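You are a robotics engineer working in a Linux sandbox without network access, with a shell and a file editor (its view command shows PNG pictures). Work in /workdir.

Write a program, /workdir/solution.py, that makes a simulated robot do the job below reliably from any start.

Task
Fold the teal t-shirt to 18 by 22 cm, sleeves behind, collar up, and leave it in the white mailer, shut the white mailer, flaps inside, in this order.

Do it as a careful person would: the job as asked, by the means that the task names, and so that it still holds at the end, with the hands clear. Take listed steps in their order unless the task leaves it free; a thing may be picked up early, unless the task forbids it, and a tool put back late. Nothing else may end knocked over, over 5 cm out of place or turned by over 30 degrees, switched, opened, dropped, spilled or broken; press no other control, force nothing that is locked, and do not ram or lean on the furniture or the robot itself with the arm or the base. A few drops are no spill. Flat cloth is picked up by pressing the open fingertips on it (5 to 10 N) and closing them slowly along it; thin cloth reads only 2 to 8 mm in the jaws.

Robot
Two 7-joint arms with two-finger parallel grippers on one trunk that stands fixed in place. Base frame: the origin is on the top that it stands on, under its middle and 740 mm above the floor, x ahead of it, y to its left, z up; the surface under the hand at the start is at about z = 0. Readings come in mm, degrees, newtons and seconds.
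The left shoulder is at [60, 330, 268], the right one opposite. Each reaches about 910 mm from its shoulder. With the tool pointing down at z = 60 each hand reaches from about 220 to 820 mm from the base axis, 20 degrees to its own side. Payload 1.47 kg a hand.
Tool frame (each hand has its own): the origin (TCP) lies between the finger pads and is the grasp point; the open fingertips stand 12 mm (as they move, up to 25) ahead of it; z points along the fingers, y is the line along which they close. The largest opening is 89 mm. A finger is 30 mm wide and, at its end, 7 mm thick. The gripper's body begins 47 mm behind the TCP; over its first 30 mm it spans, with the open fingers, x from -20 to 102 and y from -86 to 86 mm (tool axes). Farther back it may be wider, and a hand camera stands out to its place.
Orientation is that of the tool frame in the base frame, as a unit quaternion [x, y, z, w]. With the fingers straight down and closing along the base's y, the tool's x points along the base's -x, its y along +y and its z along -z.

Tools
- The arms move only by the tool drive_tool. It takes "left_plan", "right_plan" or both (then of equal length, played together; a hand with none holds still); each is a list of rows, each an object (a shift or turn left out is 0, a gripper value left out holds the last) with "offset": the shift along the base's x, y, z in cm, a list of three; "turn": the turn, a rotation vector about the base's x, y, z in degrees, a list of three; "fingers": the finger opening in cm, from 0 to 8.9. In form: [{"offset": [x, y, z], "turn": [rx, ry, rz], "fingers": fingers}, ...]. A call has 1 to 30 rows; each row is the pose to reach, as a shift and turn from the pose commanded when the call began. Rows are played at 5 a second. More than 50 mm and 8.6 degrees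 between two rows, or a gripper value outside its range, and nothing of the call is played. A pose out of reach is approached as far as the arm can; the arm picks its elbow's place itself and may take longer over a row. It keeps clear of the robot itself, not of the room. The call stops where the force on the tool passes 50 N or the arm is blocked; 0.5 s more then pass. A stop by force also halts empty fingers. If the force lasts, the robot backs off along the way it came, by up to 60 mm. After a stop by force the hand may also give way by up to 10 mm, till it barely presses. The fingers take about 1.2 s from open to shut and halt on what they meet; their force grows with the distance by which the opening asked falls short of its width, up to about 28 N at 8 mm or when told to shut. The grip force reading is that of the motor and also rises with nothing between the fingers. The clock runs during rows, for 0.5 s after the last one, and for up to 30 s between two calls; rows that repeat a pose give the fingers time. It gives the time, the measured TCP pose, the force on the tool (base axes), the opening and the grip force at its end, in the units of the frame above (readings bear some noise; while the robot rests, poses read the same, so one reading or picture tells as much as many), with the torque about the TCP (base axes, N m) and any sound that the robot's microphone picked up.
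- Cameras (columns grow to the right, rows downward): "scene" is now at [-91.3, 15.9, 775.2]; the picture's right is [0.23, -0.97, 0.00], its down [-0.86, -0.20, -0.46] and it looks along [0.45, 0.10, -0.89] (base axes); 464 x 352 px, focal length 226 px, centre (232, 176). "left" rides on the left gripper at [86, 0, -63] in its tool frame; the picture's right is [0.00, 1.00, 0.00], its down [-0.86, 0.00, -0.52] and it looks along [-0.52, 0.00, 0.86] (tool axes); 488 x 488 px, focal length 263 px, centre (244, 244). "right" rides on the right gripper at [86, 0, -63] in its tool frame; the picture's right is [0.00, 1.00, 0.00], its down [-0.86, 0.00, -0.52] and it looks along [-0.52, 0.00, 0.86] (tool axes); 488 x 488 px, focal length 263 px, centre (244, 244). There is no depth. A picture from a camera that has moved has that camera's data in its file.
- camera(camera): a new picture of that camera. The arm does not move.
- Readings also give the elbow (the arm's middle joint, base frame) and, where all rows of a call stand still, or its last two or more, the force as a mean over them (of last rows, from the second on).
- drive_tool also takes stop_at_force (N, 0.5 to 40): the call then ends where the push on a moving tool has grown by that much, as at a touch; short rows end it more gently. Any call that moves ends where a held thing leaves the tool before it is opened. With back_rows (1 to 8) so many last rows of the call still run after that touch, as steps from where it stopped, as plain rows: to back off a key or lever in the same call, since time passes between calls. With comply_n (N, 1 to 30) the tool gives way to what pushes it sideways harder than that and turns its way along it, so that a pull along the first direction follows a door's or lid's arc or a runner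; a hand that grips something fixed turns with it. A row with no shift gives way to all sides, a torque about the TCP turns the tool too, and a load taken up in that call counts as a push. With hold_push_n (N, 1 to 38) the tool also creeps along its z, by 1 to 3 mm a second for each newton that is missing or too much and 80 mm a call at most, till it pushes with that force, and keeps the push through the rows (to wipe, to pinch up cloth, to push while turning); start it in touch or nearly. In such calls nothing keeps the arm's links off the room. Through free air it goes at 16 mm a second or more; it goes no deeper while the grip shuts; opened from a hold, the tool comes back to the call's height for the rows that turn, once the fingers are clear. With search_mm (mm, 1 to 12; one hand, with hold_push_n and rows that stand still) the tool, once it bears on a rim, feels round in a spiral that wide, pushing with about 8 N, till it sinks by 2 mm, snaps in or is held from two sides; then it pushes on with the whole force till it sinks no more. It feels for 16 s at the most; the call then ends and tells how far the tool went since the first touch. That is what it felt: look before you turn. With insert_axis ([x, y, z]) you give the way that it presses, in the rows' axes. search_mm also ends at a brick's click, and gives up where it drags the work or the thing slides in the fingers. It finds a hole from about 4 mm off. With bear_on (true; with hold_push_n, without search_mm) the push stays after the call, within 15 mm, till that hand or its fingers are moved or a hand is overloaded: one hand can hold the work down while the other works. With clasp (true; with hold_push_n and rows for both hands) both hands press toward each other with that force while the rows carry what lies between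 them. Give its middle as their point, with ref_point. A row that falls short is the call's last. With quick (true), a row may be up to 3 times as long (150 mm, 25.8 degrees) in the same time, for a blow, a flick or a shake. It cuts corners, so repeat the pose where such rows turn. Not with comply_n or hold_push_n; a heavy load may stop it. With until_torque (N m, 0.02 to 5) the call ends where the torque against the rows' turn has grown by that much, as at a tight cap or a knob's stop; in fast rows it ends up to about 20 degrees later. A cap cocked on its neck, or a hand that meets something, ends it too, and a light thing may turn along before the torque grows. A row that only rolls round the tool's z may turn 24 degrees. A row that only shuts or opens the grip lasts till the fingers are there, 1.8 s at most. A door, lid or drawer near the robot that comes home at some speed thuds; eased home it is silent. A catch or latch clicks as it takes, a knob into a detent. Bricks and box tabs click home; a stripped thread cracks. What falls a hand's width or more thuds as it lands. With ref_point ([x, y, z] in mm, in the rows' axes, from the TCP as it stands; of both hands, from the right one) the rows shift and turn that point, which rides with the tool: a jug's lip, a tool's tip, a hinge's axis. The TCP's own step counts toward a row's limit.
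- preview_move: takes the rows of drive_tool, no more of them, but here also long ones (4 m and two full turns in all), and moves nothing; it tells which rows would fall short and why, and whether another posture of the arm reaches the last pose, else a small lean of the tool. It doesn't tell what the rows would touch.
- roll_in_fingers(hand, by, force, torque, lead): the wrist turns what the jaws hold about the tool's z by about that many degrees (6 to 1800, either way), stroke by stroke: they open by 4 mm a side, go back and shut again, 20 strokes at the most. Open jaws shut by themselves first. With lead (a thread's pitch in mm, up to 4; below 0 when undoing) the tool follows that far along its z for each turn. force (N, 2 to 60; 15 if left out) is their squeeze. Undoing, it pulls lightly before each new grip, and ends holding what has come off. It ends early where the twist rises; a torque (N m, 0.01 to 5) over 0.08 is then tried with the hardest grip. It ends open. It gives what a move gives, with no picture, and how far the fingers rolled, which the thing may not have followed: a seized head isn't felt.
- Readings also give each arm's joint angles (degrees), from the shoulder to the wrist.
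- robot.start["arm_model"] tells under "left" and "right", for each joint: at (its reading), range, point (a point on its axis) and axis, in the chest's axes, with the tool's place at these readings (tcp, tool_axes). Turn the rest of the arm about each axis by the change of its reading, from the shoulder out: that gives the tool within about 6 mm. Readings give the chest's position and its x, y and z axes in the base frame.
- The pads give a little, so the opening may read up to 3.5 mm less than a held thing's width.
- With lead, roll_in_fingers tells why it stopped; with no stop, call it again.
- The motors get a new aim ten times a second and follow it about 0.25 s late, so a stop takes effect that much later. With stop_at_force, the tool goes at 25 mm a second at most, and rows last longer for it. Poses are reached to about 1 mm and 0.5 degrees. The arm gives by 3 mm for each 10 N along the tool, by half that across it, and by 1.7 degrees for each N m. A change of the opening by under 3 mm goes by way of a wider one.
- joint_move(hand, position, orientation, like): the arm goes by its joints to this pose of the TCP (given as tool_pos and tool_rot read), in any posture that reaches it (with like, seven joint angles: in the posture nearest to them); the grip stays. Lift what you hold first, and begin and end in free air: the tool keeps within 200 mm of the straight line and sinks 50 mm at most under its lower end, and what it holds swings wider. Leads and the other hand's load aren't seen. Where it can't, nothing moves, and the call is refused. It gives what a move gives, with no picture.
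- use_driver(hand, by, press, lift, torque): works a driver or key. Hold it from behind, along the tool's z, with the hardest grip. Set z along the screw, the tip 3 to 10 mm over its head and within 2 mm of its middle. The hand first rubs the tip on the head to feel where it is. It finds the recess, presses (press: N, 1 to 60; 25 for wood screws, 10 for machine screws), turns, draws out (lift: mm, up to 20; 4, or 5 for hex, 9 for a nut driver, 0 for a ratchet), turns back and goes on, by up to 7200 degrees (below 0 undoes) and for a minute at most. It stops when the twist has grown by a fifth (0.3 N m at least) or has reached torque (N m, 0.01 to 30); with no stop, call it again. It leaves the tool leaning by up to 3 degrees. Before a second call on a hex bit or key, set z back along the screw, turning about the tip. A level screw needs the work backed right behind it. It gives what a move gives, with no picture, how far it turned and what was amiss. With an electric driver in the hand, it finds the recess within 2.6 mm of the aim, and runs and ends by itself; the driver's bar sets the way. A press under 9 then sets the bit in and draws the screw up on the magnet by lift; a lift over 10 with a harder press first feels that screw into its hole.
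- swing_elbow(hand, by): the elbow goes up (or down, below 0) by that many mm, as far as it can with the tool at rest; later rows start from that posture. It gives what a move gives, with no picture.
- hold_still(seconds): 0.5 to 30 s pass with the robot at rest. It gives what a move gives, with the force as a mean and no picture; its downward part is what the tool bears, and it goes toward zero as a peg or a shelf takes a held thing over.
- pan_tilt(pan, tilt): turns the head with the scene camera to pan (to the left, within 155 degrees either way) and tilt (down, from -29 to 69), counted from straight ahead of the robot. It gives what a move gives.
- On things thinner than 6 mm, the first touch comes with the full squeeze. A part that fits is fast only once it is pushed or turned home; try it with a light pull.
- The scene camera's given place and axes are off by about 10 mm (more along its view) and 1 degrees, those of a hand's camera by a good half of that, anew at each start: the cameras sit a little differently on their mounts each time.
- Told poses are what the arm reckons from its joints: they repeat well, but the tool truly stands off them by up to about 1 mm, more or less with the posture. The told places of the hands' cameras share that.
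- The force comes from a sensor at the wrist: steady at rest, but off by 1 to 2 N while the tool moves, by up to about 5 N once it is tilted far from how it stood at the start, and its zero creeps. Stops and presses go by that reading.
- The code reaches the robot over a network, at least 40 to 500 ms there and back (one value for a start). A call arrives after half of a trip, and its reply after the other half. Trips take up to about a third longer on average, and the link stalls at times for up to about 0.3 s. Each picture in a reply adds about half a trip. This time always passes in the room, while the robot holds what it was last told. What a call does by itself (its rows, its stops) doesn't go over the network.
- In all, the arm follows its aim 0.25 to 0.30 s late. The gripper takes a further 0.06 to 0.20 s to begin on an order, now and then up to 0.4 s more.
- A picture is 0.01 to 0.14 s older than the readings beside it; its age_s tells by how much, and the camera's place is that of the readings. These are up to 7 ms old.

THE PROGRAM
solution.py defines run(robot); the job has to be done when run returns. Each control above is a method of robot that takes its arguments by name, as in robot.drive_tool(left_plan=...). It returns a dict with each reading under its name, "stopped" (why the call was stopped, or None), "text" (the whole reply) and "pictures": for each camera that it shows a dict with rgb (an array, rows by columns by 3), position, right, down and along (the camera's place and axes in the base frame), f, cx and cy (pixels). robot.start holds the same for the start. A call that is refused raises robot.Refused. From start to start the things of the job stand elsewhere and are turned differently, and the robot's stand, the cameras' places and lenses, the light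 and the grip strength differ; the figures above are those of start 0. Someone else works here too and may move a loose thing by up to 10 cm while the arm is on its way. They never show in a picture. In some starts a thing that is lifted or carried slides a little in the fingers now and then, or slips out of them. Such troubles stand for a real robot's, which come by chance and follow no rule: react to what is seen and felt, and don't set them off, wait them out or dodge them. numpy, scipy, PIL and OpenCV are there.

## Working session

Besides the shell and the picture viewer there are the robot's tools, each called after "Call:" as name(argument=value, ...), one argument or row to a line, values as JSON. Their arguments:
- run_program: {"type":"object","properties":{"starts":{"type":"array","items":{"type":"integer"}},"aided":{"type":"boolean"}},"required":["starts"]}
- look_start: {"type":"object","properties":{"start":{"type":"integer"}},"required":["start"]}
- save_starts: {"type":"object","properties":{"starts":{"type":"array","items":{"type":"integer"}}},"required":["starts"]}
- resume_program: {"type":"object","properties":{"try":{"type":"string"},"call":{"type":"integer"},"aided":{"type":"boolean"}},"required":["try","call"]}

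Start 0 reads:
time_s: 0.0
left_tool_pos: [369.6, 546.7, 344.4]
left_tool_rot: [0.0, 1.0, 0.0, 0.001]
left_force: [0.0, 0.0, 0.0]
left_ft_torque: [0.0, 0.0, 0.0]
left_opening: 88.8
left_finger_force: 0.0
left_joint angles: [-30.5, -19.5, -3.7, 117.4, -1.2, 82.0, 146.1]
left_elbow: [15.8, 308.0, 562.0]
right_tool_pos: [385.0, 72.1, 320.2]
right_tool_rot: [0.0, 1.0, 0.0, -0.001]
right_force: [0.0, 0.0, 0.0]
right_ft_torque: [0.0, 0.0, 0.0]
right_opening: 88.8
right_finger_force: 0.1
right_joint angles: [46.5, 7.5, 5.0, 92.7, -0.6, 79.8, -128.5]
right_elbow: [118.8, -260.9, 552.0]
chest position: [-0.0, 0.0, 267.9]
chest axes: [[1.0, 0.0, 0.0], [0.0, 1.0, 0.0], [0.0, 0.0, 1.0]]
head pan, tilt: [13.1, 62.6]
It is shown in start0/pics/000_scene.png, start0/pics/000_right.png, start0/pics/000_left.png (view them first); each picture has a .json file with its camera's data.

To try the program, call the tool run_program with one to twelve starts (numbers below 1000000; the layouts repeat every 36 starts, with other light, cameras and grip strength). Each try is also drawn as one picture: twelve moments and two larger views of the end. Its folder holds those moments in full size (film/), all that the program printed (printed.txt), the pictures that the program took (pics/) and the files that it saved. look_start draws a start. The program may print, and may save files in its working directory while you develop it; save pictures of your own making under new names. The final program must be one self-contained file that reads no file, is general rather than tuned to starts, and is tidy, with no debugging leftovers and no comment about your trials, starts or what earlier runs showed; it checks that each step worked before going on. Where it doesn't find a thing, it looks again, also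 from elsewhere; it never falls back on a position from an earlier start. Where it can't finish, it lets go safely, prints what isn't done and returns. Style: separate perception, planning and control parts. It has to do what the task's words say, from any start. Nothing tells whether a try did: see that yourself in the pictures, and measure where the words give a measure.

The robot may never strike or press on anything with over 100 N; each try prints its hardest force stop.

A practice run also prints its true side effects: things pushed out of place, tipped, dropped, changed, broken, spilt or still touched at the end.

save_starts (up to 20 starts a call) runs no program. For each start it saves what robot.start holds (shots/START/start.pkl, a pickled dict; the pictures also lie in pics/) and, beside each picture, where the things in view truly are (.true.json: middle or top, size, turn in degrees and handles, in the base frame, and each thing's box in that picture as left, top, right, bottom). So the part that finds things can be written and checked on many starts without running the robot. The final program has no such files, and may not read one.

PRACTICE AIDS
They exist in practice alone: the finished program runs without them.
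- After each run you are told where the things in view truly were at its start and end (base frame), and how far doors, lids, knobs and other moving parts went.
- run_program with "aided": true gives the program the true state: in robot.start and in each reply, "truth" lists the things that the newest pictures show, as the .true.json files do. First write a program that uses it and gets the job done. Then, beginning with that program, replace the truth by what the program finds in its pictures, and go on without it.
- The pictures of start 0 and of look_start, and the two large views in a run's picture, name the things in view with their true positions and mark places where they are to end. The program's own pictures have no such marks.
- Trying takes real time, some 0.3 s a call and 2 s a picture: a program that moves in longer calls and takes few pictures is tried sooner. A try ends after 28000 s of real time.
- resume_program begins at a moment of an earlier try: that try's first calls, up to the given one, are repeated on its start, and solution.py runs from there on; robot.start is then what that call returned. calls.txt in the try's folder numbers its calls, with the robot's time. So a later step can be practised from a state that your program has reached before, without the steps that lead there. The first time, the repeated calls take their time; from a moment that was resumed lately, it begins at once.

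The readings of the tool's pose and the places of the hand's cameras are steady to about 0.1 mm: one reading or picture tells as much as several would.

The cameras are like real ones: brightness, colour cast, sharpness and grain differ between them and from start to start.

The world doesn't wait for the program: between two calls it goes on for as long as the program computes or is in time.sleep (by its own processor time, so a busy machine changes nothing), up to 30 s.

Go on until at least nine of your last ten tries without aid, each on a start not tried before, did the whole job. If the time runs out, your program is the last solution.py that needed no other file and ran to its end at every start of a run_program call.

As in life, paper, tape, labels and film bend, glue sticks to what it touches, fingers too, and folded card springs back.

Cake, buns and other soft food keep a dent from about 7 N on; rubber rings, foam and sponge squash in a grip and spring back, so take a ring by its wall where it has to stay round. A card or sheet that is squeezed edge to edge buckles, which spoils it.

```bash
cd /workdir; ls -laR . | head -50; cat start0/pics/*.json; nproc; free -g; python3 -V
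```

```text
.:
total 16
drwxr-xr-x  4 agent agent 4096 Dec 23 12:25 .
drwxr-xr-x 22 root  root  4096 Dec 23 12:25 ..
drwxr-xr-x  2 agent agent 4096 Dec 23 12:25 pics
drwxr-xr-x  3 agent agent 4096 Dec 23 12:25 start0

./pics:
total 8
drwxr-xr-x 2 agent agent 4096 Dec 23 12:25 .
drwxr-xr-x 4 agent agent 4096 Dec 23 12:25 ..

./start0:
total 12
drwxr-xr-x 3 agent agent 4096 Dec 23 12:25 .
drwxr-xr-x 4 agent agent 4096 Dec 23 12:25 ..
drwxr-xr-x 2 agent agent 4096 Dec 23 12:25 pics

./start0/pics:
total 776
drwxr-xr-x 2 agent agent   4096 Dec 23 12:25 .
drwxr-xr-x 3 agent agent   4096 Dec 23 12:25 ..
-rw-r--r-- 1 agent agent    191 Jan  1  1970 000_left.json
-rw-r--r-- 1 agent agent 264896 Jan  1  1970 000_left.png
-rw-r--r-- 1 agent agent    191 Jan  1  1970 000_right.json
-rw-r--r-- 1 agent agent 273134 Jan  1  1970 000_right.png
-rw-r--r-- 1 agent agent    191 Jan  1  1970 000_scene.json
-rw-r--r-- 1 agent agent 232863 Jan  1  1970 000_scene.png
{"position": [284.0, 547.2, 407.5], "right": [0.0004, 1.0, 0.0014], "down": [0.8547, -0.001, 0.5192], "along": [0.5192, 0.0009, -0.8547], "f": 262.6, "cx": 244.0, "cy": 244.0, "age_s": 0.037}{"position": [299.4, 72.5, 384.6], "right": [-0.0008, 1.0, 0.0006], "down": [0.8557, 0.0003, 0.5176], "along": [0.5176, 0.0009, -0.8557], "f": 262.6, "cx": 244.0, "cy": 244.0, "age_s": 0.033}{"position": [-91.3, 15.9, 775.2], "right": [0.226, -0.9741, 0.0], "down": [-0.8648, -0.2006, -0.4602], "along": [0.4483, 0.104, -0.8878], "f": 226.2, "cx": 232.0, "cy": 176.0, "age_s": 0.02}2
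               total        used        free      shared  buff/cache   available
Mem:               3           0           3           0           0           3
Swap:              0           0           0
Python 3.13.15
```

View /workdir/start0/pics/000_scene.png

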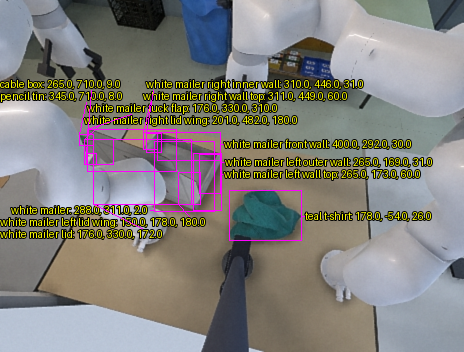

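View /workdir/start0/pics/000_right.png

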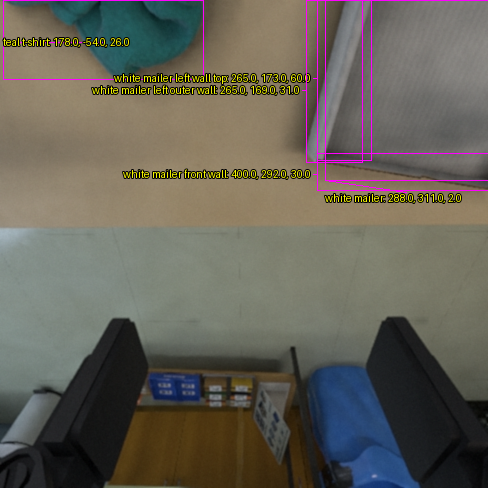

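View /workdir/start0/pics/000_left.png

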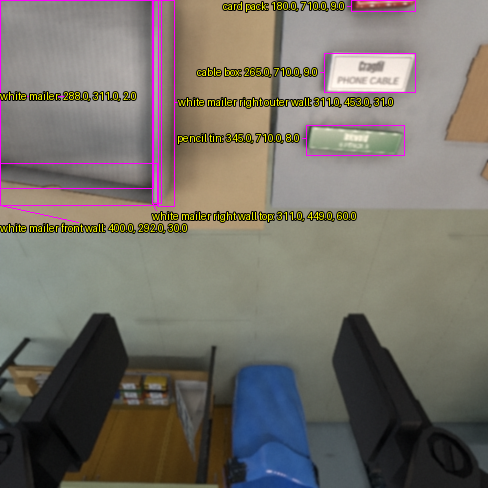

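Call:
save_starts(
  starts=[0,1,2,3,4,5,6,7,8,9,10,11,12,13,14,15,16,17,18,19],
)

```text
shots/0: start.pkl, pics/000_scene.true.json, pics/000_right.true.json, pics/000_left.true.json
shots/1: start.pkl, pics/000_scene.true.json, pics/000_right.true.json, pics/000_left.true.json
shots/2: start.pkl, pics/000_scene.true.json, pics/000_right.true.json, pics/000_left.true.json
shots/3: start.pkl, pics/000_scene.true.json, pics/000_right.true.json, pics/000_left.true.json
shots/4: start.pkl, pics/000_scene.true.json, pics/000_right.true.json, pics/000_left.true.json
shots/5: start.pkl, pics/000_scene.true.json, pics/000_right.true.json, pics/000_left.true.json
shots/6: start.pkl, pics/000_scene.true.json, pics/000_right.true.json, pics/000_left.true.json
shots/7: start.pkl, pics/000_scene.true.json, pics/000_right.true.json, pics/000_left.true.json
shots/8: start.pkl, pics/000_scene.true.json, pics/000_right.true.json, pics/000_left.true.json
shots/9: start.pkl, pics/000_scene.true.json, pics/000_right.true.json, pics/000_left.true.json
shots/10: start.pkl, pics/000_scene.true.json, pics/000_right.true.json, pics/000_left.true.json
shots/11: start.pkl, pics/000_scene.true.json, pics/000_right.true.json, pics/000_left.true.json
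shots/12: start.pkl, pics/000_scene.true.json, pics/000_right.true.json, pics/000_left.true.json
shots/13: start.pkl, pics/000_scene.true.json, pics/000_right.true.json, pics/000_left.true.json
shots/14: start.pkl, pics/000_scene.true.json, pics/000_right.true.json, pics/000_left.true.json
shots/15: start.pkl, pics/000_scene.true.json, pics/000_right.true.json, pics/000_left.true.json
shots/16: start.pkl, pics/000_scene.true.json, pics/000_right.true.json, pics/000_left.true.json
shots/17: start.pkl, pics/000_scene.true.json, pics/000_right.true.json, pics/000_left.true.json
shots/18: start.pkl, pics/000_scene.true.json, pics/000_right.true.json, pics/000_left.true.json
shots/19: start.pkl, pics/000_scene.true.json, pics/000_right.true.json, pics/000_left.true.json
```

Call:
look_start(
  start=1,
)

```text
time_s: 0.0
left_tool_pos: [388.0, 510.0, 311.8]
left_tool_rot: [0.0, 1.0, 0.0, 0.0]
left_force: [0.0, 0.0, 0.0]
left_ft_torque: [0.0, 0.0, 0.0]
left_opening: 88.8
left_finger_force: 0.1
left_joint angles: [-43.0, -20.9, 11.9, 123.5, 4.3, 77.0, 147.2]
left_elbow: [26.1, 283.0, 560.0]
right_tool_pos: [388.6, 45.3, 307.2]
right_tool_rot: [0.0, 1.0, 0.0, 0.0]
right_force: [0.0, 0.0, 0.0]
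right_ft_torque: [0.0, 0.0, 0.0]
right_opening: 88.8
right_finger_force: 0.0
right_joint angles: [44.9, 3.8, 4.1, 99.4, -0.3, 76.8, -131.0]
right_elbow: [107.9, -276.9, 557.0]
chest position: [0.0, -0.0, 267.9]
chest axes: [[1.0, -0.0002, 0.0], [0.0002, 1.0, 0.0], [0.0, 0.0, 1.0]]
head pan, tilt: [20.5, 65.1]
pictures: runs/002_start1/pics/000_scene.png, runs/002_start1/pics/000_right.png, runs/002_start1/pics/000_left.png
```

```bash
cd /workdir; ls shots/0/pics; cat shots/0/pics/000_scene.true.json; echo; python3 -c "
import pickle
d=pickle.load(open('shots/0/start.pkl','rb'))
for k,v in d.items():
    if k!='pictures': print(k,':',v)
print(d['pictures'].keys(), d['pictures']['scene'].keys())
"; pip list 2>/dev/null; which gcc g++ cc clang
```

```text
000_left.json
000_left.png
000_left.true.json
000_right.json
000_right.png
000_right.true.json
000_scene.json
000_scene.png
000_scene.true.json
{"time_s": 0.0, "things": [{"name": "white mailer inside", "top": [284.0, 312.0, 3.0], "size": [242.0, 201.0], "yaw": 81.0}, {"name": "teal t-shirt", "centre": [178.0, -54.0, 26.0], "corners": [[289.0, -89.0, 5.0], [240.0, 25.0, 31.0], [79.0, 37.0, 8.0], [144.0, -164.0, 8.0]], "top_z": 73.0, "own_corners": [[160.0, -46.0, 1.0], [194.0, -105.0, 1.0], [216.0, -141.0, 5.0], [112.0, 19.0, 1.0]], "lies_open": 0.24, "neck": [178.0, -169.0, 1.0], "box": [229, 190, 301, 240]}, {"name": "white mailer", "centre": [288.0, 311.0, 2.0], "size": [286.0, 228.0, 3.0], "yaw": 81.0, "tilt": 0, "foot_top_z": [0.0, 3.0], "box": [154, 141, 214, 211]}, {"name": "white mailer right lid wing", "centre": [201.0, 482.0, 180.0], "handles": [[204.0, 500.0, 209.0]], "moves": "turns", "axis": [0.0, 0.0, -1.0], "pivot": [197.0, 460.0, 170.0], "now": -0.0, "shut_open": [90.0, 0.0], "box": [84, 139, 113, 164]},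 {"name": "white mailer tuck flap", "centre": [176.0, 330.0, 310.0], "handles": [[176.0, 330.0, 327.0]], "moves": "turns", "axis": [0.16, 0.99, 0.0], "pivot": [176.0, 330.0, 284.0], "now": 0.0, "shut_open": [90.0, 0.0], "box": [87, 129, 176, 171]}, {"name": "white mailer left lid wing", "centre": [150.0, 178.0, 180.0], "handles": [[147.0, 159.0, 209.0]], "moves": "turns", "axis": [0.0, 0.0, 1.0], "pivot": [154.0, 199.0, 170.0], "now": -0.0, "shut_open": [90.0, 0.0], "box": [178, 172, 200, 204]}, {"name": "white mailer left wall top", "centre": [265.0, 173.0, 60.0], "moves": "turns", "axis": [-0.99, 0.16, 0.0], "pivot": [265.0, 169.0, 60.0], "now": 89.6, "shut_open": [90.0, 0.0], "box": [199, 154, 220, 193]}, {"name": "white mailer right wall top", "centre": [311.0, 449.0, 60.0], "moves": "turns", "axis": [0.99, -0.16, 0.0], "pivot": [311.0, 453.0, 60.0], "now": 89.6, "shut_open": [90.0, 0.0], "box": [143, 132, 157, 149]}, {"name": "white mailer left outer wall", "centre": [265.0, 169.0, 31.0], "moves": "turns", "axis": [-0.99, 0.16, 0.0], "pivot": [265.0, 170.0, 2.0], "now": 89.5, "shut_open": [90.0, 0.0], "box": [193, 153, 221, 210]}, {"name": "white mailer right outer wall", "centre": [311.0, 453.0, 31.0], "moves": "turns", "axis": [0.99, -0.16, 0.0], "pivot": [311.0, 452.0, 2.0], "now": 89.5, "shut_open": [90.0, 0.0]}, {"name": "white mailer right inner wall", "centre": [310.0, 446.0, 31.0], "handles": [[310.0, 445.0, 10.0]], "moves": "turns", "axis": [0.99, -0.16, 0.0], "pivot": [310.0, 446.0, 60.0], "now": 89.7, "shut_open": [90.0, 0.0], "box": [146, 133, 161, 152]}, {"name": "white mailer lid", "centre": [176.0, 330.0, 172.0], "moves": "turns", "axis": [0.16, 0.99, 0.0], "pivot": [176.0, 330.0, 60.0], "now": -0.0, "shut_open": [90.0, 0.0], "box": [93, 139, 191, 204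]}, {"name": "white mailer front wall", "centre": [400.0, 292.0, 30.0], "moves": "turns", "axis": [-0.16, -0.99, 0.0], "pivot": [400.0, 292.0, 2.0], "now": 90.0, "shut_open": [90.0, 0.0], "box": [157, 132, 220, 160]}, {"name": "pencil tin", "centre": [345.0, 710.0, 8.0], "size": [130.0, 30.0, 16.0], "yaw": 86.0, "tilt": 0, "foot_top_z": [0.0, 16.0], "box": [79, 134, 93, 145]}, {"name": "cable box", "centre": [265.0, 710.0, 9.0], "size": [100.0, 40.0, 17.0], "yaw": 90.0, "tilt": 0, "foot_top_z": [0.0, 17.0], "box": [86, 153, 96, 164]}, {"name": "card pack", "centre": [180.0, 710.0, 9.0], "size": [66.0, 44.0, 17.0], "yaw": 93.0, "tilt": 0, "foot_top_z": [0.0, 17.0]}]}
stopped : None
text : time_s: 0.0
left_tool_pos: [369.6, 546.7, 344.4]
left_tool_rot: [0.0, 1.0, 0.0, 0.001]
left_force: [0.0, 0.0, 0.0]
left_ft_torque: [0.0, 0.0, 0.0]
left_opening: 88.8
left_finger_force: 0.0
left_joint angles: [-30.5, -19.5, -3.7, 117.4, -1.2, 82.0, 146.1]
left_elbow: [15.8, 308.0, 562.0]
right_tool_pos: [385.0, 72.1, 320.2]
right_tool_rot: [0.0, 1.0, 0.0, -0.001]
right_force: [0.0, 0.0, 0.0]
right_ft_torque: [0.0, 0.0, 0.0]
right_opening: 88.8
right_finger_force: 0.1
right_joint angles: [46.5, 7.5, 5.0, 92.7, -0.6, 79.8, -128.5]
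right_elbow: [118.8, -260.9, 552.0]
chest position: [-0.0, 0.0, 267.9]
chest axes: [[1.0, 0.0, 0.0], [0.0, 1.0, 0.0], [0.0, 0.0, 1.0]]
head pan, tilt: [13.1, 62.6]
time_s : 0.0
left_tool_pos : [369.6, 546.7, 344.4]
left_tool_rot : [0.0, 1.0, 0.0, 0.001]
left_force : [0.0, 0.0, 0.0]
left_ft_torque : [0.0, 0.0, 0.0]
left_opening : 88.8
left_finger_force : 0.0
left_joint angles : [-30.5, -19.5, -3.7, 117.4, -1.2, 82.0, 146.1]
left_elbow : [15.8, 308.0, 562.0]
right_tool_pos : [385.0, 72.1, 320.2]
right_tool_rot : [0.0, 1.0, 0.0, -0.001]
right_force : [0.0, 0.0, 0.0]
right_ft_torque : [0.0, 0.0, 0.0]
right_opening : 88.8
right_finger_force : 0.1
right_joint angles : [46.5, 7.5, 5.0, 92.7, -0.6, 79.8, -128.5]
right_elbow : [118.8, -260.9, 552.0]
chest position : [-0.0, 0.0, 267.9]
chest axes : [[1.0, 0.0, 0.0], [0.0, 1.0, 0.0], [0.0, 0.0, 1.0]]
head pan, tilt : [13.1, 62.6]
arm_model : {'left': {'at': [-30.54, -19.52, -3.7, 117.42, -1.21, 82.01, 146.11], 'range': [[-175.0, 175.0], [-116.0, 118.0], [-175.0, 175.0], [-3.0, 181.0], [-175.0, 175.0], [-95.0, 178.0], [-175.0, 175.0]], 'point': [[60.0, 330.0, 0.0], [60.0, 330.0, 0.0], [-24.3, 280.2, 276.2], [16.5, 308.3, 293.7], [306.1, 504.6, 323.2], [306.1, 504.6, 323.2], [369.4, 546.9, 226.2]], 'axis': [[0.0, 0.0, -1.0], [-0.5081, 0.8613, 0.0], [0.2878, 0.1698, -0.9425], [-0.5594, 0.8286, -0.0216], [-0.8225, -0.5517, 0.138], [-0.5571, 0.8304, -0.0006], [-0.0012, -0.0001, 1.0]], 'slides': [False, False, False, False, False, False, False], 'tcp': [369.5, 546.9, 76.4], 'tool_axes': [[-1.0, 0.0005, -0.0012], [0.0005, 1.0, 0.0001], [0.0012, 0.0001, -1.0]]}, 'right': {'at': [46.49, 7.53, 4.96, 92.72, -0.64, 79.84, -128.51], 'range': [[-175.0, 175.0], [-116.0, 118.0], [-175.0, 175.0], [-3.0, 181.0], [-175.0, 175.0], [-95.0, 178.0], [-175.0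, 175.0]], 'point': [[60.0, -330.0, 0.0], [60.0, -330.0, 0.0], [86.4, -302.2, 290.5], [118.8, -261.4, 283.7], [337.8, 12.7, 299.2], [337.8, 12.7, 299.2], [385.0, 72.1, 202.1]], 'axis': [[0.0, 0.0, 1.0], [-0.7253, 0.6884, 0.0], [0.0902, 0.095, 0.9914], [-0.7816, 0.6237, 0.0113], [0.6123, 0.7705, -0.1774], [-0.7829, 0.6222, 0.0003], [-0.0009, -0.0007, -1.0]], 'slides': [False, False, False, False, False, False, False], 'tcp': [384.9, 72.0, 52.3], 'tool_axes': [[-1.0, -0.0006, 0.0009], [-0.0006, 1.0, -0.0007], [-0.0009, -0.0007, -1.0]]}}
dict_keys(['scene', 'right', 'left']) dict_keys(['position', 'right', 'down', 'along', 'f', 'cx', 'cy', 'age_s', 'rgb'])which: no gcc in (/usr/local/sbin:/usr/local/bin:/usr/sbin:/usr/bin:/sbin:/bin)
which: no g++ in (/usr/local/sbin:/usr/local/bin:/usr/sbin:/usr/bin:/sbin:/bin)
which: no cc in (/usr/local/sbin:/usr/local/bin:/usr/sbin:/usr/bin:/sbin:/bin)
which: no clang in (/usr/local/sbin:/usr/local/bin:/usr/sbin:/usr/bin:/sbin:/bin)
```

```bash
cd /workdir; python3 -c "
from PIL import Image
import pickle,numpy as np
W=Image.new('RGB',(464*4,352*3))
for i in range(12):
    d=pickle.load(open(f'shots/{i}/start.pkl','rb'))
    W.paste(Image.fromarray(d['pictures']['scene']['rgb']),((i%4)*464,(i//4)*352))
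W.save('pics/m0.png')
"
```

```text
(no output)
```

View /workdir/pics/m0.png

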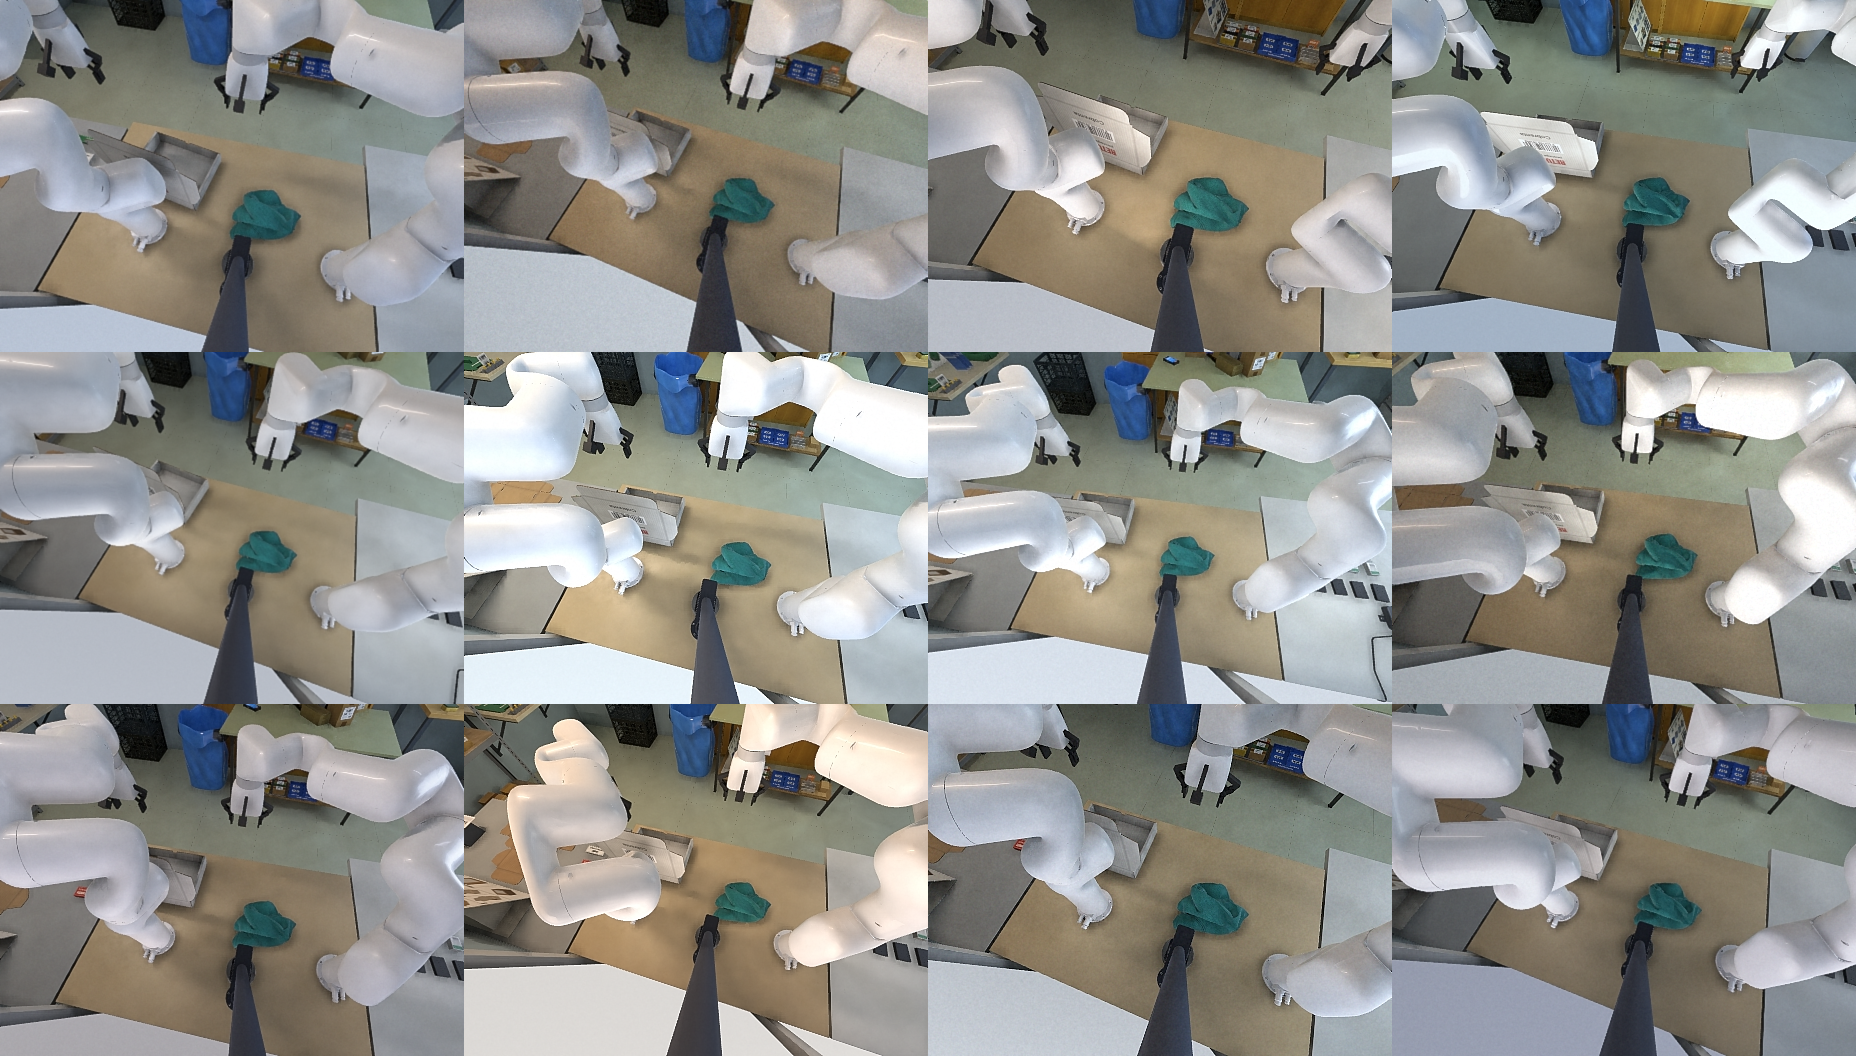

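Call:
save_starts(
  starts=[20,21,22,23,24,25,26,27,28,29,30,31,32,33,34,35,36,37,38,39],
)

```text
shots/20: start.pkl, pics/000_scene.true.json, pics/000_right.true.json, pics/000_left.true.json
shots/21: start.pkl, pics/000_scene.true.json, pics/000_right.true.json, pics/000_left.true.json
shots/22: start.pkl, pics/000_scene.true.json, pics/000_right.true.json, pics/000_left.true.json
shots/23: start.pkl, pics/000_scene.true.json, pics/000_right.true.json, pics/000_left.true.json
shots/24: start.pkl, pics/000_scene.true.json, pics/000_right.true.json, pics/000_left.true.json
shots/25: start.pkl, pics/000_scene.true.json, pics/000_right.true.json, pics/000_left.true.json
shots/26: start.pkl, pics/000_scene.true.json, pics/000_right.true.json, pics/000_left.true.json
shots/27: start.pkl, pics/000_scene.true.json, pics/000_right.true.json, pics/000_left.true.json
shots/28: start.pkl, pics/000_scene.true.json, pics/000_right.true.json, pics/000_left.true.json
shots/29: start.pkl, pics/000_scene.true.json, pics/000_right.true.json, pics/000_left.true.json
shots/30: start.pkl, pics/000_scene.true.json, pics/000_right.true.json, pics/000_left.true.json
shots/31: start.pkl, pics/000_scene.true.json, pics/000_right.true.json, pics/000_left.true.json
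shots/32: start.pkl, pics/000_scene.true.json, pics/000_right.true.json, pics/000_left.true.json
shots/33: start.pkl, pics/000_scene.true.json, pics/000_right.true.json, pics/000_left.true.json
shots/34: start.pkl, pics/000_scene.true.json, pics/000_right.true.json, pics/000_left.true.json
shots/35: start.pkl, pics/000_scene.true.json, pics/000_right.true.json, pics/000_left.true.json
shots/36: start.pkl, pics/000_scene.true.json, pics/000_right.true.json, pics/000_left.true.json
shots/37: start.pkl, pics/000_scene.true.json, pics/000_right.true.json, pics/000_left.true.json
shots/38: start.pkl, pics/000_scene.true.json, pics/000_right.true.json, pics/000_left.true.json
shots/39: start.pkl, pics/000_scene.true.json, pics/000_right.true.json, pics/000_left.true.json
```

```bash
mkdir -p /workdir/dev; cd /workdir; cat > dev/base.py <<'EOF'
import numpy as np, time, pickle, json
from scipy.spatial.transform import Rotation as Rot
import cv2

DOWN = Rot.from_quat([0, 1, 0, 0])
def tool(yaw=0, pitch=0, roll=0):
    """fingers down, turned by yaw about z; pitch>0 leans the fingers toward the camera side"""
    return Rot.from_euler('z', yaw, degrees=True) * Rot.from_euler('y', pitch, degrees=True) * Rot.from_euler('x', roll, degrees=True) * DOWN

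class Arms:
    def __init__(s, robot):
        s.r = robot; s.last = robot.start
        s.pos = {h: np.array(s.last[h + '_tool_pos'], float) for h in ('left', 'right')}
        s.rot = {h: Rot.from_quat(s.last[h + '_tool_rot']) for h in ('left', 'right')}
    def sync(s, hands=('left','right')):
        for h in hands:
            s.pos[h] = np.array(s.last[h + '_tool_pos'], float); s.rot[h] = Rot.from_quat(s.last[h + '_tool_rot'])
    def rows(s, h, poses):
        out = []
        for p, r, f in poses:
            row = {'offset': [float(v) for v in (np.array(p) - s.pos[h]) / 10], 'turn': [float(v) for v in (r * s.rot[h].inv()).as_rotvec(degrees=True)]}
            if f is not None: row['fingers'] = f / 10
            out.append(row)
        return out
    def play(s, plans, **kw):
        n = len(next(iter(plans.values())))
        for a in range(0, n, 30):
            args = {h + '_plan': s.rows(h, p[a:a + 30]) for h, p in plans.items()}
            s.last = s.r.drive_tool(**args, **kw)
            if s.last['stopped'] or 'hold_push_n' in kw:
                s.sync(plans.keys())
                if s.last['stopped']:
                    return s.last
            else:
                for h, p in plans.items():
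                    s.pos[h] = np.array(p[a:a + 30][-1][0], float); s.rot[h] = p[a:a + 30][-1][1]
        return s.last
    def go(s, step=45, astep=8, n=1, **kw):
        tg = {h: kw.pop(h) for h in ('left', 'right') if h in kw}
        T = {}
        for h, t in tg.items():
            t = list(t) + [None] * (3 - len(t))
            p = s.pos[h] if t[0] is None else np.array(t[0], float); r = s.rot[h] if t[1] is None else t[1]
            rv = (r * s.rot[h].inv()).as_rotvec()
            T[h] = (p, rv, t[2])
            n = max(n, int(np.ceil(np.linalg.norm(p - s.pos[h]) / step)), int(np.ceil(np.degrees(np.linalg.norm(rv)) / astep)))
        plans = {h: [(s.pos[h] + (p - s.pos[h]) * k / n, Rot.from_rotvec(rv * k / n) * s.rot[h], f) for k in range(1, n + 1)] for h, (p, rv, f) in T.items()}
        return s.play(plans, **kw)
EOF
cat > dev/e1.py <<'EOF'
def run(robot):
    A = Arms(robot)
    t=time.time()
    r = A.go(left=([400, 560, 420], tool(0)), right=([330, -60, 330], tool(0, 40)))
    print(r['text']); print(r.keys(), r['pictures'].keys(), time.time()-t)
    r = robot.camera(camera='right'); print(r['text'], time.time()-t)
    r = A.go(right=([260, -60, 200], tool(0, 35))); print(r['text'])
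    r = robot.camera(camera='right')
    r = A.go(right=([380, -60, 400], tool(0, 35))); print(r['text'])
    r = robot.camera(camera='right')
    r = A.go(left=([480, 380, 400], tool(0, 45))); print(r['text'])
    r = robot.camera(camera='left')
    r = A.go(right=([300, -450, 350], tool(0, 0)), left=([400, 700, 420], tool(0))); print(r['text'])
    r = robot.pan_tilt(pan=0, tilt=69); print(r['text'])
    r = robot.camera(camera='scene')
    print(r.get('truth'))
EOF
cat dev/base.py dev/e1.py > solution.py
```

```text
(no output)
```

Call:
run_program(
  starts=[6],
  aided=true,
)

```text
start 6: the program ran to its end; ended at 13 s after 11 calls; force stops 0; side effects: none; picture: runs/004_start6/film.png
truly, at the start (base frame, mm): white mailer inside top [316.0, 380.0, 3.0], turned 90.0 degrees; teal t-shirt middle [178.0, -54.0, 26.0], its own corners (two of the hem, then the upper outer ends) [[160.0, -46.0, 1.0], [194.0, -105.0, 1.0], [216.0, -141.0, 5.0], [112.0, 19.0, 1.0]], the middle of its top edge [178.0, -169.0, 1.0], 24% lying open; white mailer middle [320.0, 380.0, 2.0], turned 90.0 degrees; white mailer tuck flap middle [206.0, 380.0, 310.0], turned to 0.0 degrees (shut 90.0, open 0.0); white mailer lid middle [206.0, 380.0, 172.0], turned to -0.0 degrees (shut 90.0, open 0.0); white mailer right wall top middle [320.0, 520.0, 60.0], turned to 89.6 degrees (shut 90.0, open 0.0); white mailer front wall middle [434.0, 380.0, 30.0], turned to 90.0 degrees (shut 90.0, open 0.0); white mailer right inner wall middle [320.0, 516.0, 31.0], turned to 89.7 degrees (shut 90.0, open 0.0); white mailer right outer wall middle [320.0, 523.0, 31.0], turned to 89.5 degrees (shut 90.0, open 0.0); white mailer left lid wing middle [206.0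, 226.0, 180.0], turned to -0.0 degrees (shut 90.0, open 0.0); white mailer left wall top middle [320.0, 240.0, 60.0], turned to 89.6 degrees (shut 90.0, open 0.0); white mailer back wall middle [206.0, 380.0, 31.0], turned to 90.0 degrees (shut 90.0, open 0.0); white mailer left inner wall middle [320.0, 244.0, 31.0], turned to 89.7 degrees (shut 90.0, open 0.0); white mailer left outer wall middle [320.0, 236.0, 31.0], turned to 89.5 degrees (shut 90.0, open 0.0); pencil tin middle [345.0, 710.0, 8.0], turned 86.0 degrees; cable box middle [265.0, 710.0, 9.0], turned 90.0 degrees
truly, at the end (base frame, mm): white mailer inside top [316.0, 380.0, 3.0], turned 90.0 degrees; teal t-shirt middle [178.0, -54.0, 26.0], its own corners (two of the hem, then the upper outer ends) [[160.0, -46.0, 1.0], [194.0, -105.0, 1.0], [216.0, -141.0, 5.0], [112.0, 19.0, 1.0]], the middle of its top edge [178.0, -169.0, 1.0], 24% lying open; white mailer middle [320.0, 380.0, 2.0], turned 90.0 degrees; white mailer right lid wing middle [206.0, 534.0, 180.0], turned to -0.0 degrees (shut 90.0, open 0.0); white mailer tuck flap middle [206.0, 380.0, 310.0], turned to 0.0 degrees (shut 90.0, open 0.0); white mailer right wall top middle [320.0, 520.0, 60.0], turned to 89.6 degrees (shut 90.0, open 0.0); pencil tin middle [345.0, 710.0, 8.0], turned 86.0 degrees; cable box middle [265.0, 710.0, 9.0], turned 90.0 degrees; white mailer right outer wall middle [320.0, 523.0, 31.0], turned to 89.5 degrees (shut 90.0, open 0.0); white mailer right inner wall middle [320.0, 516.0, 31.0], turned to 89.7 degrees (shut 90.0, open 0.0); white mailer lid middle [206.0, 380.0, 172.0], turned to -0.0 degrees (shut 90.0, open 0.0)
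truly, parts that move: white mailer tuck flap turns from 90 (shut) to 0 (open) degrees: 0 at the start, 0 to 0 on the way, 0 at the end; white mailer lid turns from 90 (shut) to 0 (open) degrees: -0 at the start, -0 to -0 on the way, -0 at the end; white mailer right wall top turns from 90 (shut) to 0 (open) degrees: 89.6 at the start, 89.6 to 89.6 on the way, 89.6 at the end; white mailer front wall turns from 90 (shut) to 0 (open) degrees: 90 at the start, 90 to 90 on the way, 90 at the end; white mailer right inner wall turns from 90 (shut) to 0 (open) degrees: 89.7 at the start, 89.7 to 89.7 on the way, 89.7 at the end; white mailer right outer wall turns from 90 (shut) to 0 (open) degrees: 89.5 at the start, 89.5 to 89.5 on the way, 89.5 at the end; white mailer left lid wing turns from 90 (shut) to 0 (open) degrees: -0 at the start, -0 to -0 on the way, -0 at the end; white mailer left wall top turns from 90 (shut) to 0 (open) degrees: 89.6 at the start, 89.6 to 89.6 on the way, 89.6 at the end
8]
left_elbow: [134.8, 391.0, 548.8]
right_tool_pos: [300.5, -449.7, 349.7]
right_tool_rot: [0.0, 1.0, -0.001, 0.0]
right_force: [-0.1, -0.1, 0.1]
right_ft_torque: [0.02, -0.02, 0.0]
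right_opening: 88.8
right_finger_force: 0.1
right_joint angles: [28.1, -52.4, -31.1, 130.0, -24.4, 97.3, -175.4]
right_elbow: [-108.1, -450.1, 482.9]
chest position: [0.1, -0.1, 268.2]
chest axes: [[1.0, 0.0, 0.0], [0.0, 1.0, 0.0], [0.0, 0.0, 1.0]]
head pan, tilt: [-0.1, 68.8]
[{'name': 'white mailer inside', 'top': [316.0, 380.0, 3.0], 'size': [242.0, 201.0], 'yaw': 90.0}, {'name': 'teal t-shirt', 'centre': [178.0, -54.0, 26.0], 'corners': [[289.0, -89.0, 5.0], [240.0, 25.0, 31.0], [79.0, 37.0, 8.0], [144.0, -164.0, 8.0]], 'top_z': 73.0, 'own_corners': [[160.0, -46.0, 1.0], [194.0, -105.0, 1.0], [216.0, -141.0, 5.0], [112.0, 19.0, 1.0]], 'lies_open': 0.24, 'neck': [178.0, -169.0, 1.0]}, {'name': 'white mailer', 'centre': [320.0, 380.0, 2.0], 'size': [286.0, 228.0, 3.0], 'yaw': 90.0, 'tilt': 0, 'foot_top_z': [0.0, 3.0]}, {'name': 'white mailer right lid wing', 'centre': [206.0, 534.0, 180.0], 'handles': [[206.0, 553.0, 209.0]], 'moves': 'turns', 'axis': [0.0, 0.0, -1.0], 'pivot': [206.0, 512.0, 170.0], 'now': -0.0, 'shut_open': [90.0, 0.0]}, {'name': 'white mailer tuck flap', 'centre': [206.0, 380.0, 310.0], 'handles': [[206.0, 380.0, 327.0]], 'moves': 'turns', 'axis': [0.0, 1.0, 0.0], 'pivot': [206.0, 380.0, 284.0], 'now': 0.0, 'shut_open': [90.0, 0.0]}, {'name': 'white mailer right wall top', 'centre': [320.0, 520.0, 60.0], 'moves': 'turns', 'axis': [1.0, 0.0, 0.0], 'pivot': [320.0, 524.0, 60.0], 'now': 89.6, 'shut_open': [90.0, 0.0]}, {'name': 'pencil tin', 'centre': [345.0, 710.0, 8.0], 'size': [130.0, 30.0, 16.0], 'yaw': 86.0, 'tilt': 0, 'foot_top_z': [0.0, 16.0]}, {'name': 'cable box', 'centre': [265.0, 710.0, 9.0], 'size': [100.0, 40.0, 17.0], 'yaw': 90.0, 'tilt': 0, 'foot_top_z': [0.0, 17.0]}, {'name': 'white mailer right outer wall', 'centre': [320.0, 523.0, 31.0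], 'moves': 'turns', 'axis': [1.0, 0.0, 0.0], 'pivot': [320.0, 523.0, 2.0], 'now': 89.5, 'shut_open': [90.0, 0.0]}, {'name': 'white mailer right inner wall', 'centre': [320.0, 516.0, 31.0], 'handles': [[320.0, 516.0, 10.0]], 'moves': 'turns', 'axis': [1.0, 0.0, 0.0], 'pivot': [320.0, 517.0, 60.0], 'now': 89.7, 'shut_open': [90.0, 0.0]}, {'name': 'white mailer lid', 'centre': [206.0, 380.0, 172.0], 'moves': 'turns', 'axis': [0.0, 1.0, 0.0], 'pivot': [206.0, 380.0, 60.0], 'now': -0.0, 'shut_open': [90.0, 0.0]}]
```

```bash
cd /workdir; ls -R runs/004_start6; cat runs/004_start6/calls.txt; grep -v "^left_\|^right_\|^chest" runs/004_start6/printed.txt | cut -c1-300
```

```text
runs/004_start6:
calls.txt
film
film.png
pics
printed.txt
solution.py

runs/004_start6/film:
00_0s.png
01_0s.png
02_6s.png
03_6s.png
04_6s.png
05_12s.png
06_12s.png
07_13s.png
08_13s.png
09_13s.png
10_13s.png
11_13s.png

runs/004_start6/pics:
000_left.json
000_left.png
000_right.json
000_right.png
000_scene.json
000_scene.png
002_right.json
002_right.png
004_right.json
004_right.png
007_right.json
007_right.png
009_left.json
009_left.png
013_scene.json
013_scene.png
1 1.9 s drive_tool
2 2.1 s camera
3 3.8 s drive_tool
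4 4.0 s camera
5 6.0 s drive_tool
6 6.2 s camera
7 8.7 s drive_tool
8 8.9 s camera
9 11.6 s drive_tool
10 12.9 s pan_tilt
11 13.1 s camera
time_s: 1.9
left joints allow a turn about the tool's z of: [320.0, -30.0]
right joints allow a turn about the tool's z of: [320.0, -30.0]
head pan, tilt: [9.4, 61.6]
dict_keys(['stopped', 'text', 'time_s', 'left_tool_pos', 'left_tool_rot', 'left_force', 'left_ft_torque', 'left_opening', 'left_finger_force', 'left_joint angles', 'left_elbow', 'right_tool_pos', 'right_tool_rot', 'right_force', 'right_ft_torque', 'right_opening', 'right_finger_force', 'right_joint 
taken 3.2683448791503906
time_s: 3.8
right joints allow a turn about the tool's z of: [320.0, -20.0]
head pan, tilt: [9.4, 61.6]
time_s: 6.0
right joints allow a turn about the tool's z of: [330.0, -30.0]
head pan, tilt: [9.4, 61.6]
time_s: 8.7
left joints allow a turn about the tool's z of: [0.0, 0.0]
head pan, tilt: [9.4, 61.6]
time_s: 11.6
left joints allow a turn about the tool's z of: [300.0, -40.0]
right joints allow a turn about the tool's z of: [360.0, -60.0]
head pan, tilt: [9.4, 61.6]
time_s: 12.9
head pan, tilt: [-0.1, 68.8]
[{'name': 'white mailer inside', 'top': [316.0, 380.0, 3.0], 'size': [242.0, 201.0], 'yaw': 90.0}, {'name': 'teal t-shirt', 'centre': [178.0, -54.0, 26.0], 'corners': [[289.0, -89.0, 5.0], [240.0, 25.0, 31.0], [79.0, 37.0, 8.0], [144.0, -164.0, 8.0]], 'top_z': 73.0, 'own_corners': [[160.0, -46.0, 1.
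```

View /workdir/runs/004_start6/film.png

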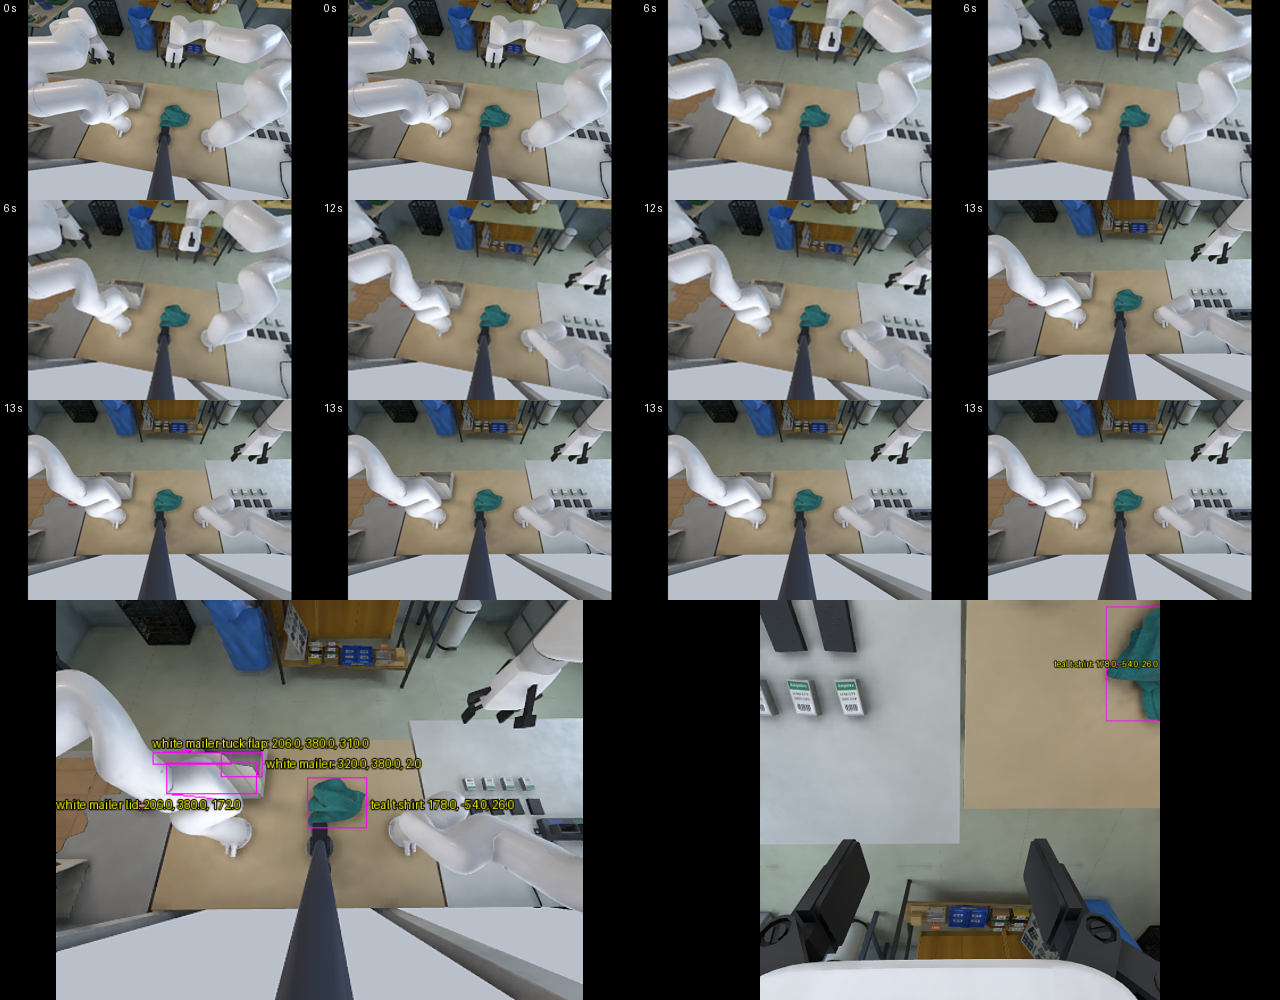

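```bash
cd /workdir; cat > dev/mont.py <<'EOF'
import sys
from PIL import Image, ImageDraw
out=sys.argv[1]; cols=int(sys.argv[2]); sc=float(sys.argv[3]); fs=sys.argv[4:]
ims=[Image.open(f).convert('RGB') for f in fs]
w=int(max(i.width for i in ims)*sc); h=int(max(i.height for i in ims)*sc)
W=Image.new('RGB',(w*cols,h*((len(ims)+cols-1)//cols)))
for k,(i,f) in enumerate(zip(ims,fs)):
    i=i.resize((int(i.width*sc),int(i.height*sc)),Image.LANCZOS)
    ImageDraw.Draw(i).text((3,3),f.split('/')[-1],fill=(255,255,0))
    W.paste(i,((k%cols)*w,(k//cols)*h))
W.save(out)
EOF
python3 dev/mont.py pics/m.png 2 1.5 runs/004_start6/pics/00[2479]*.png
```

```text
(no output)
```

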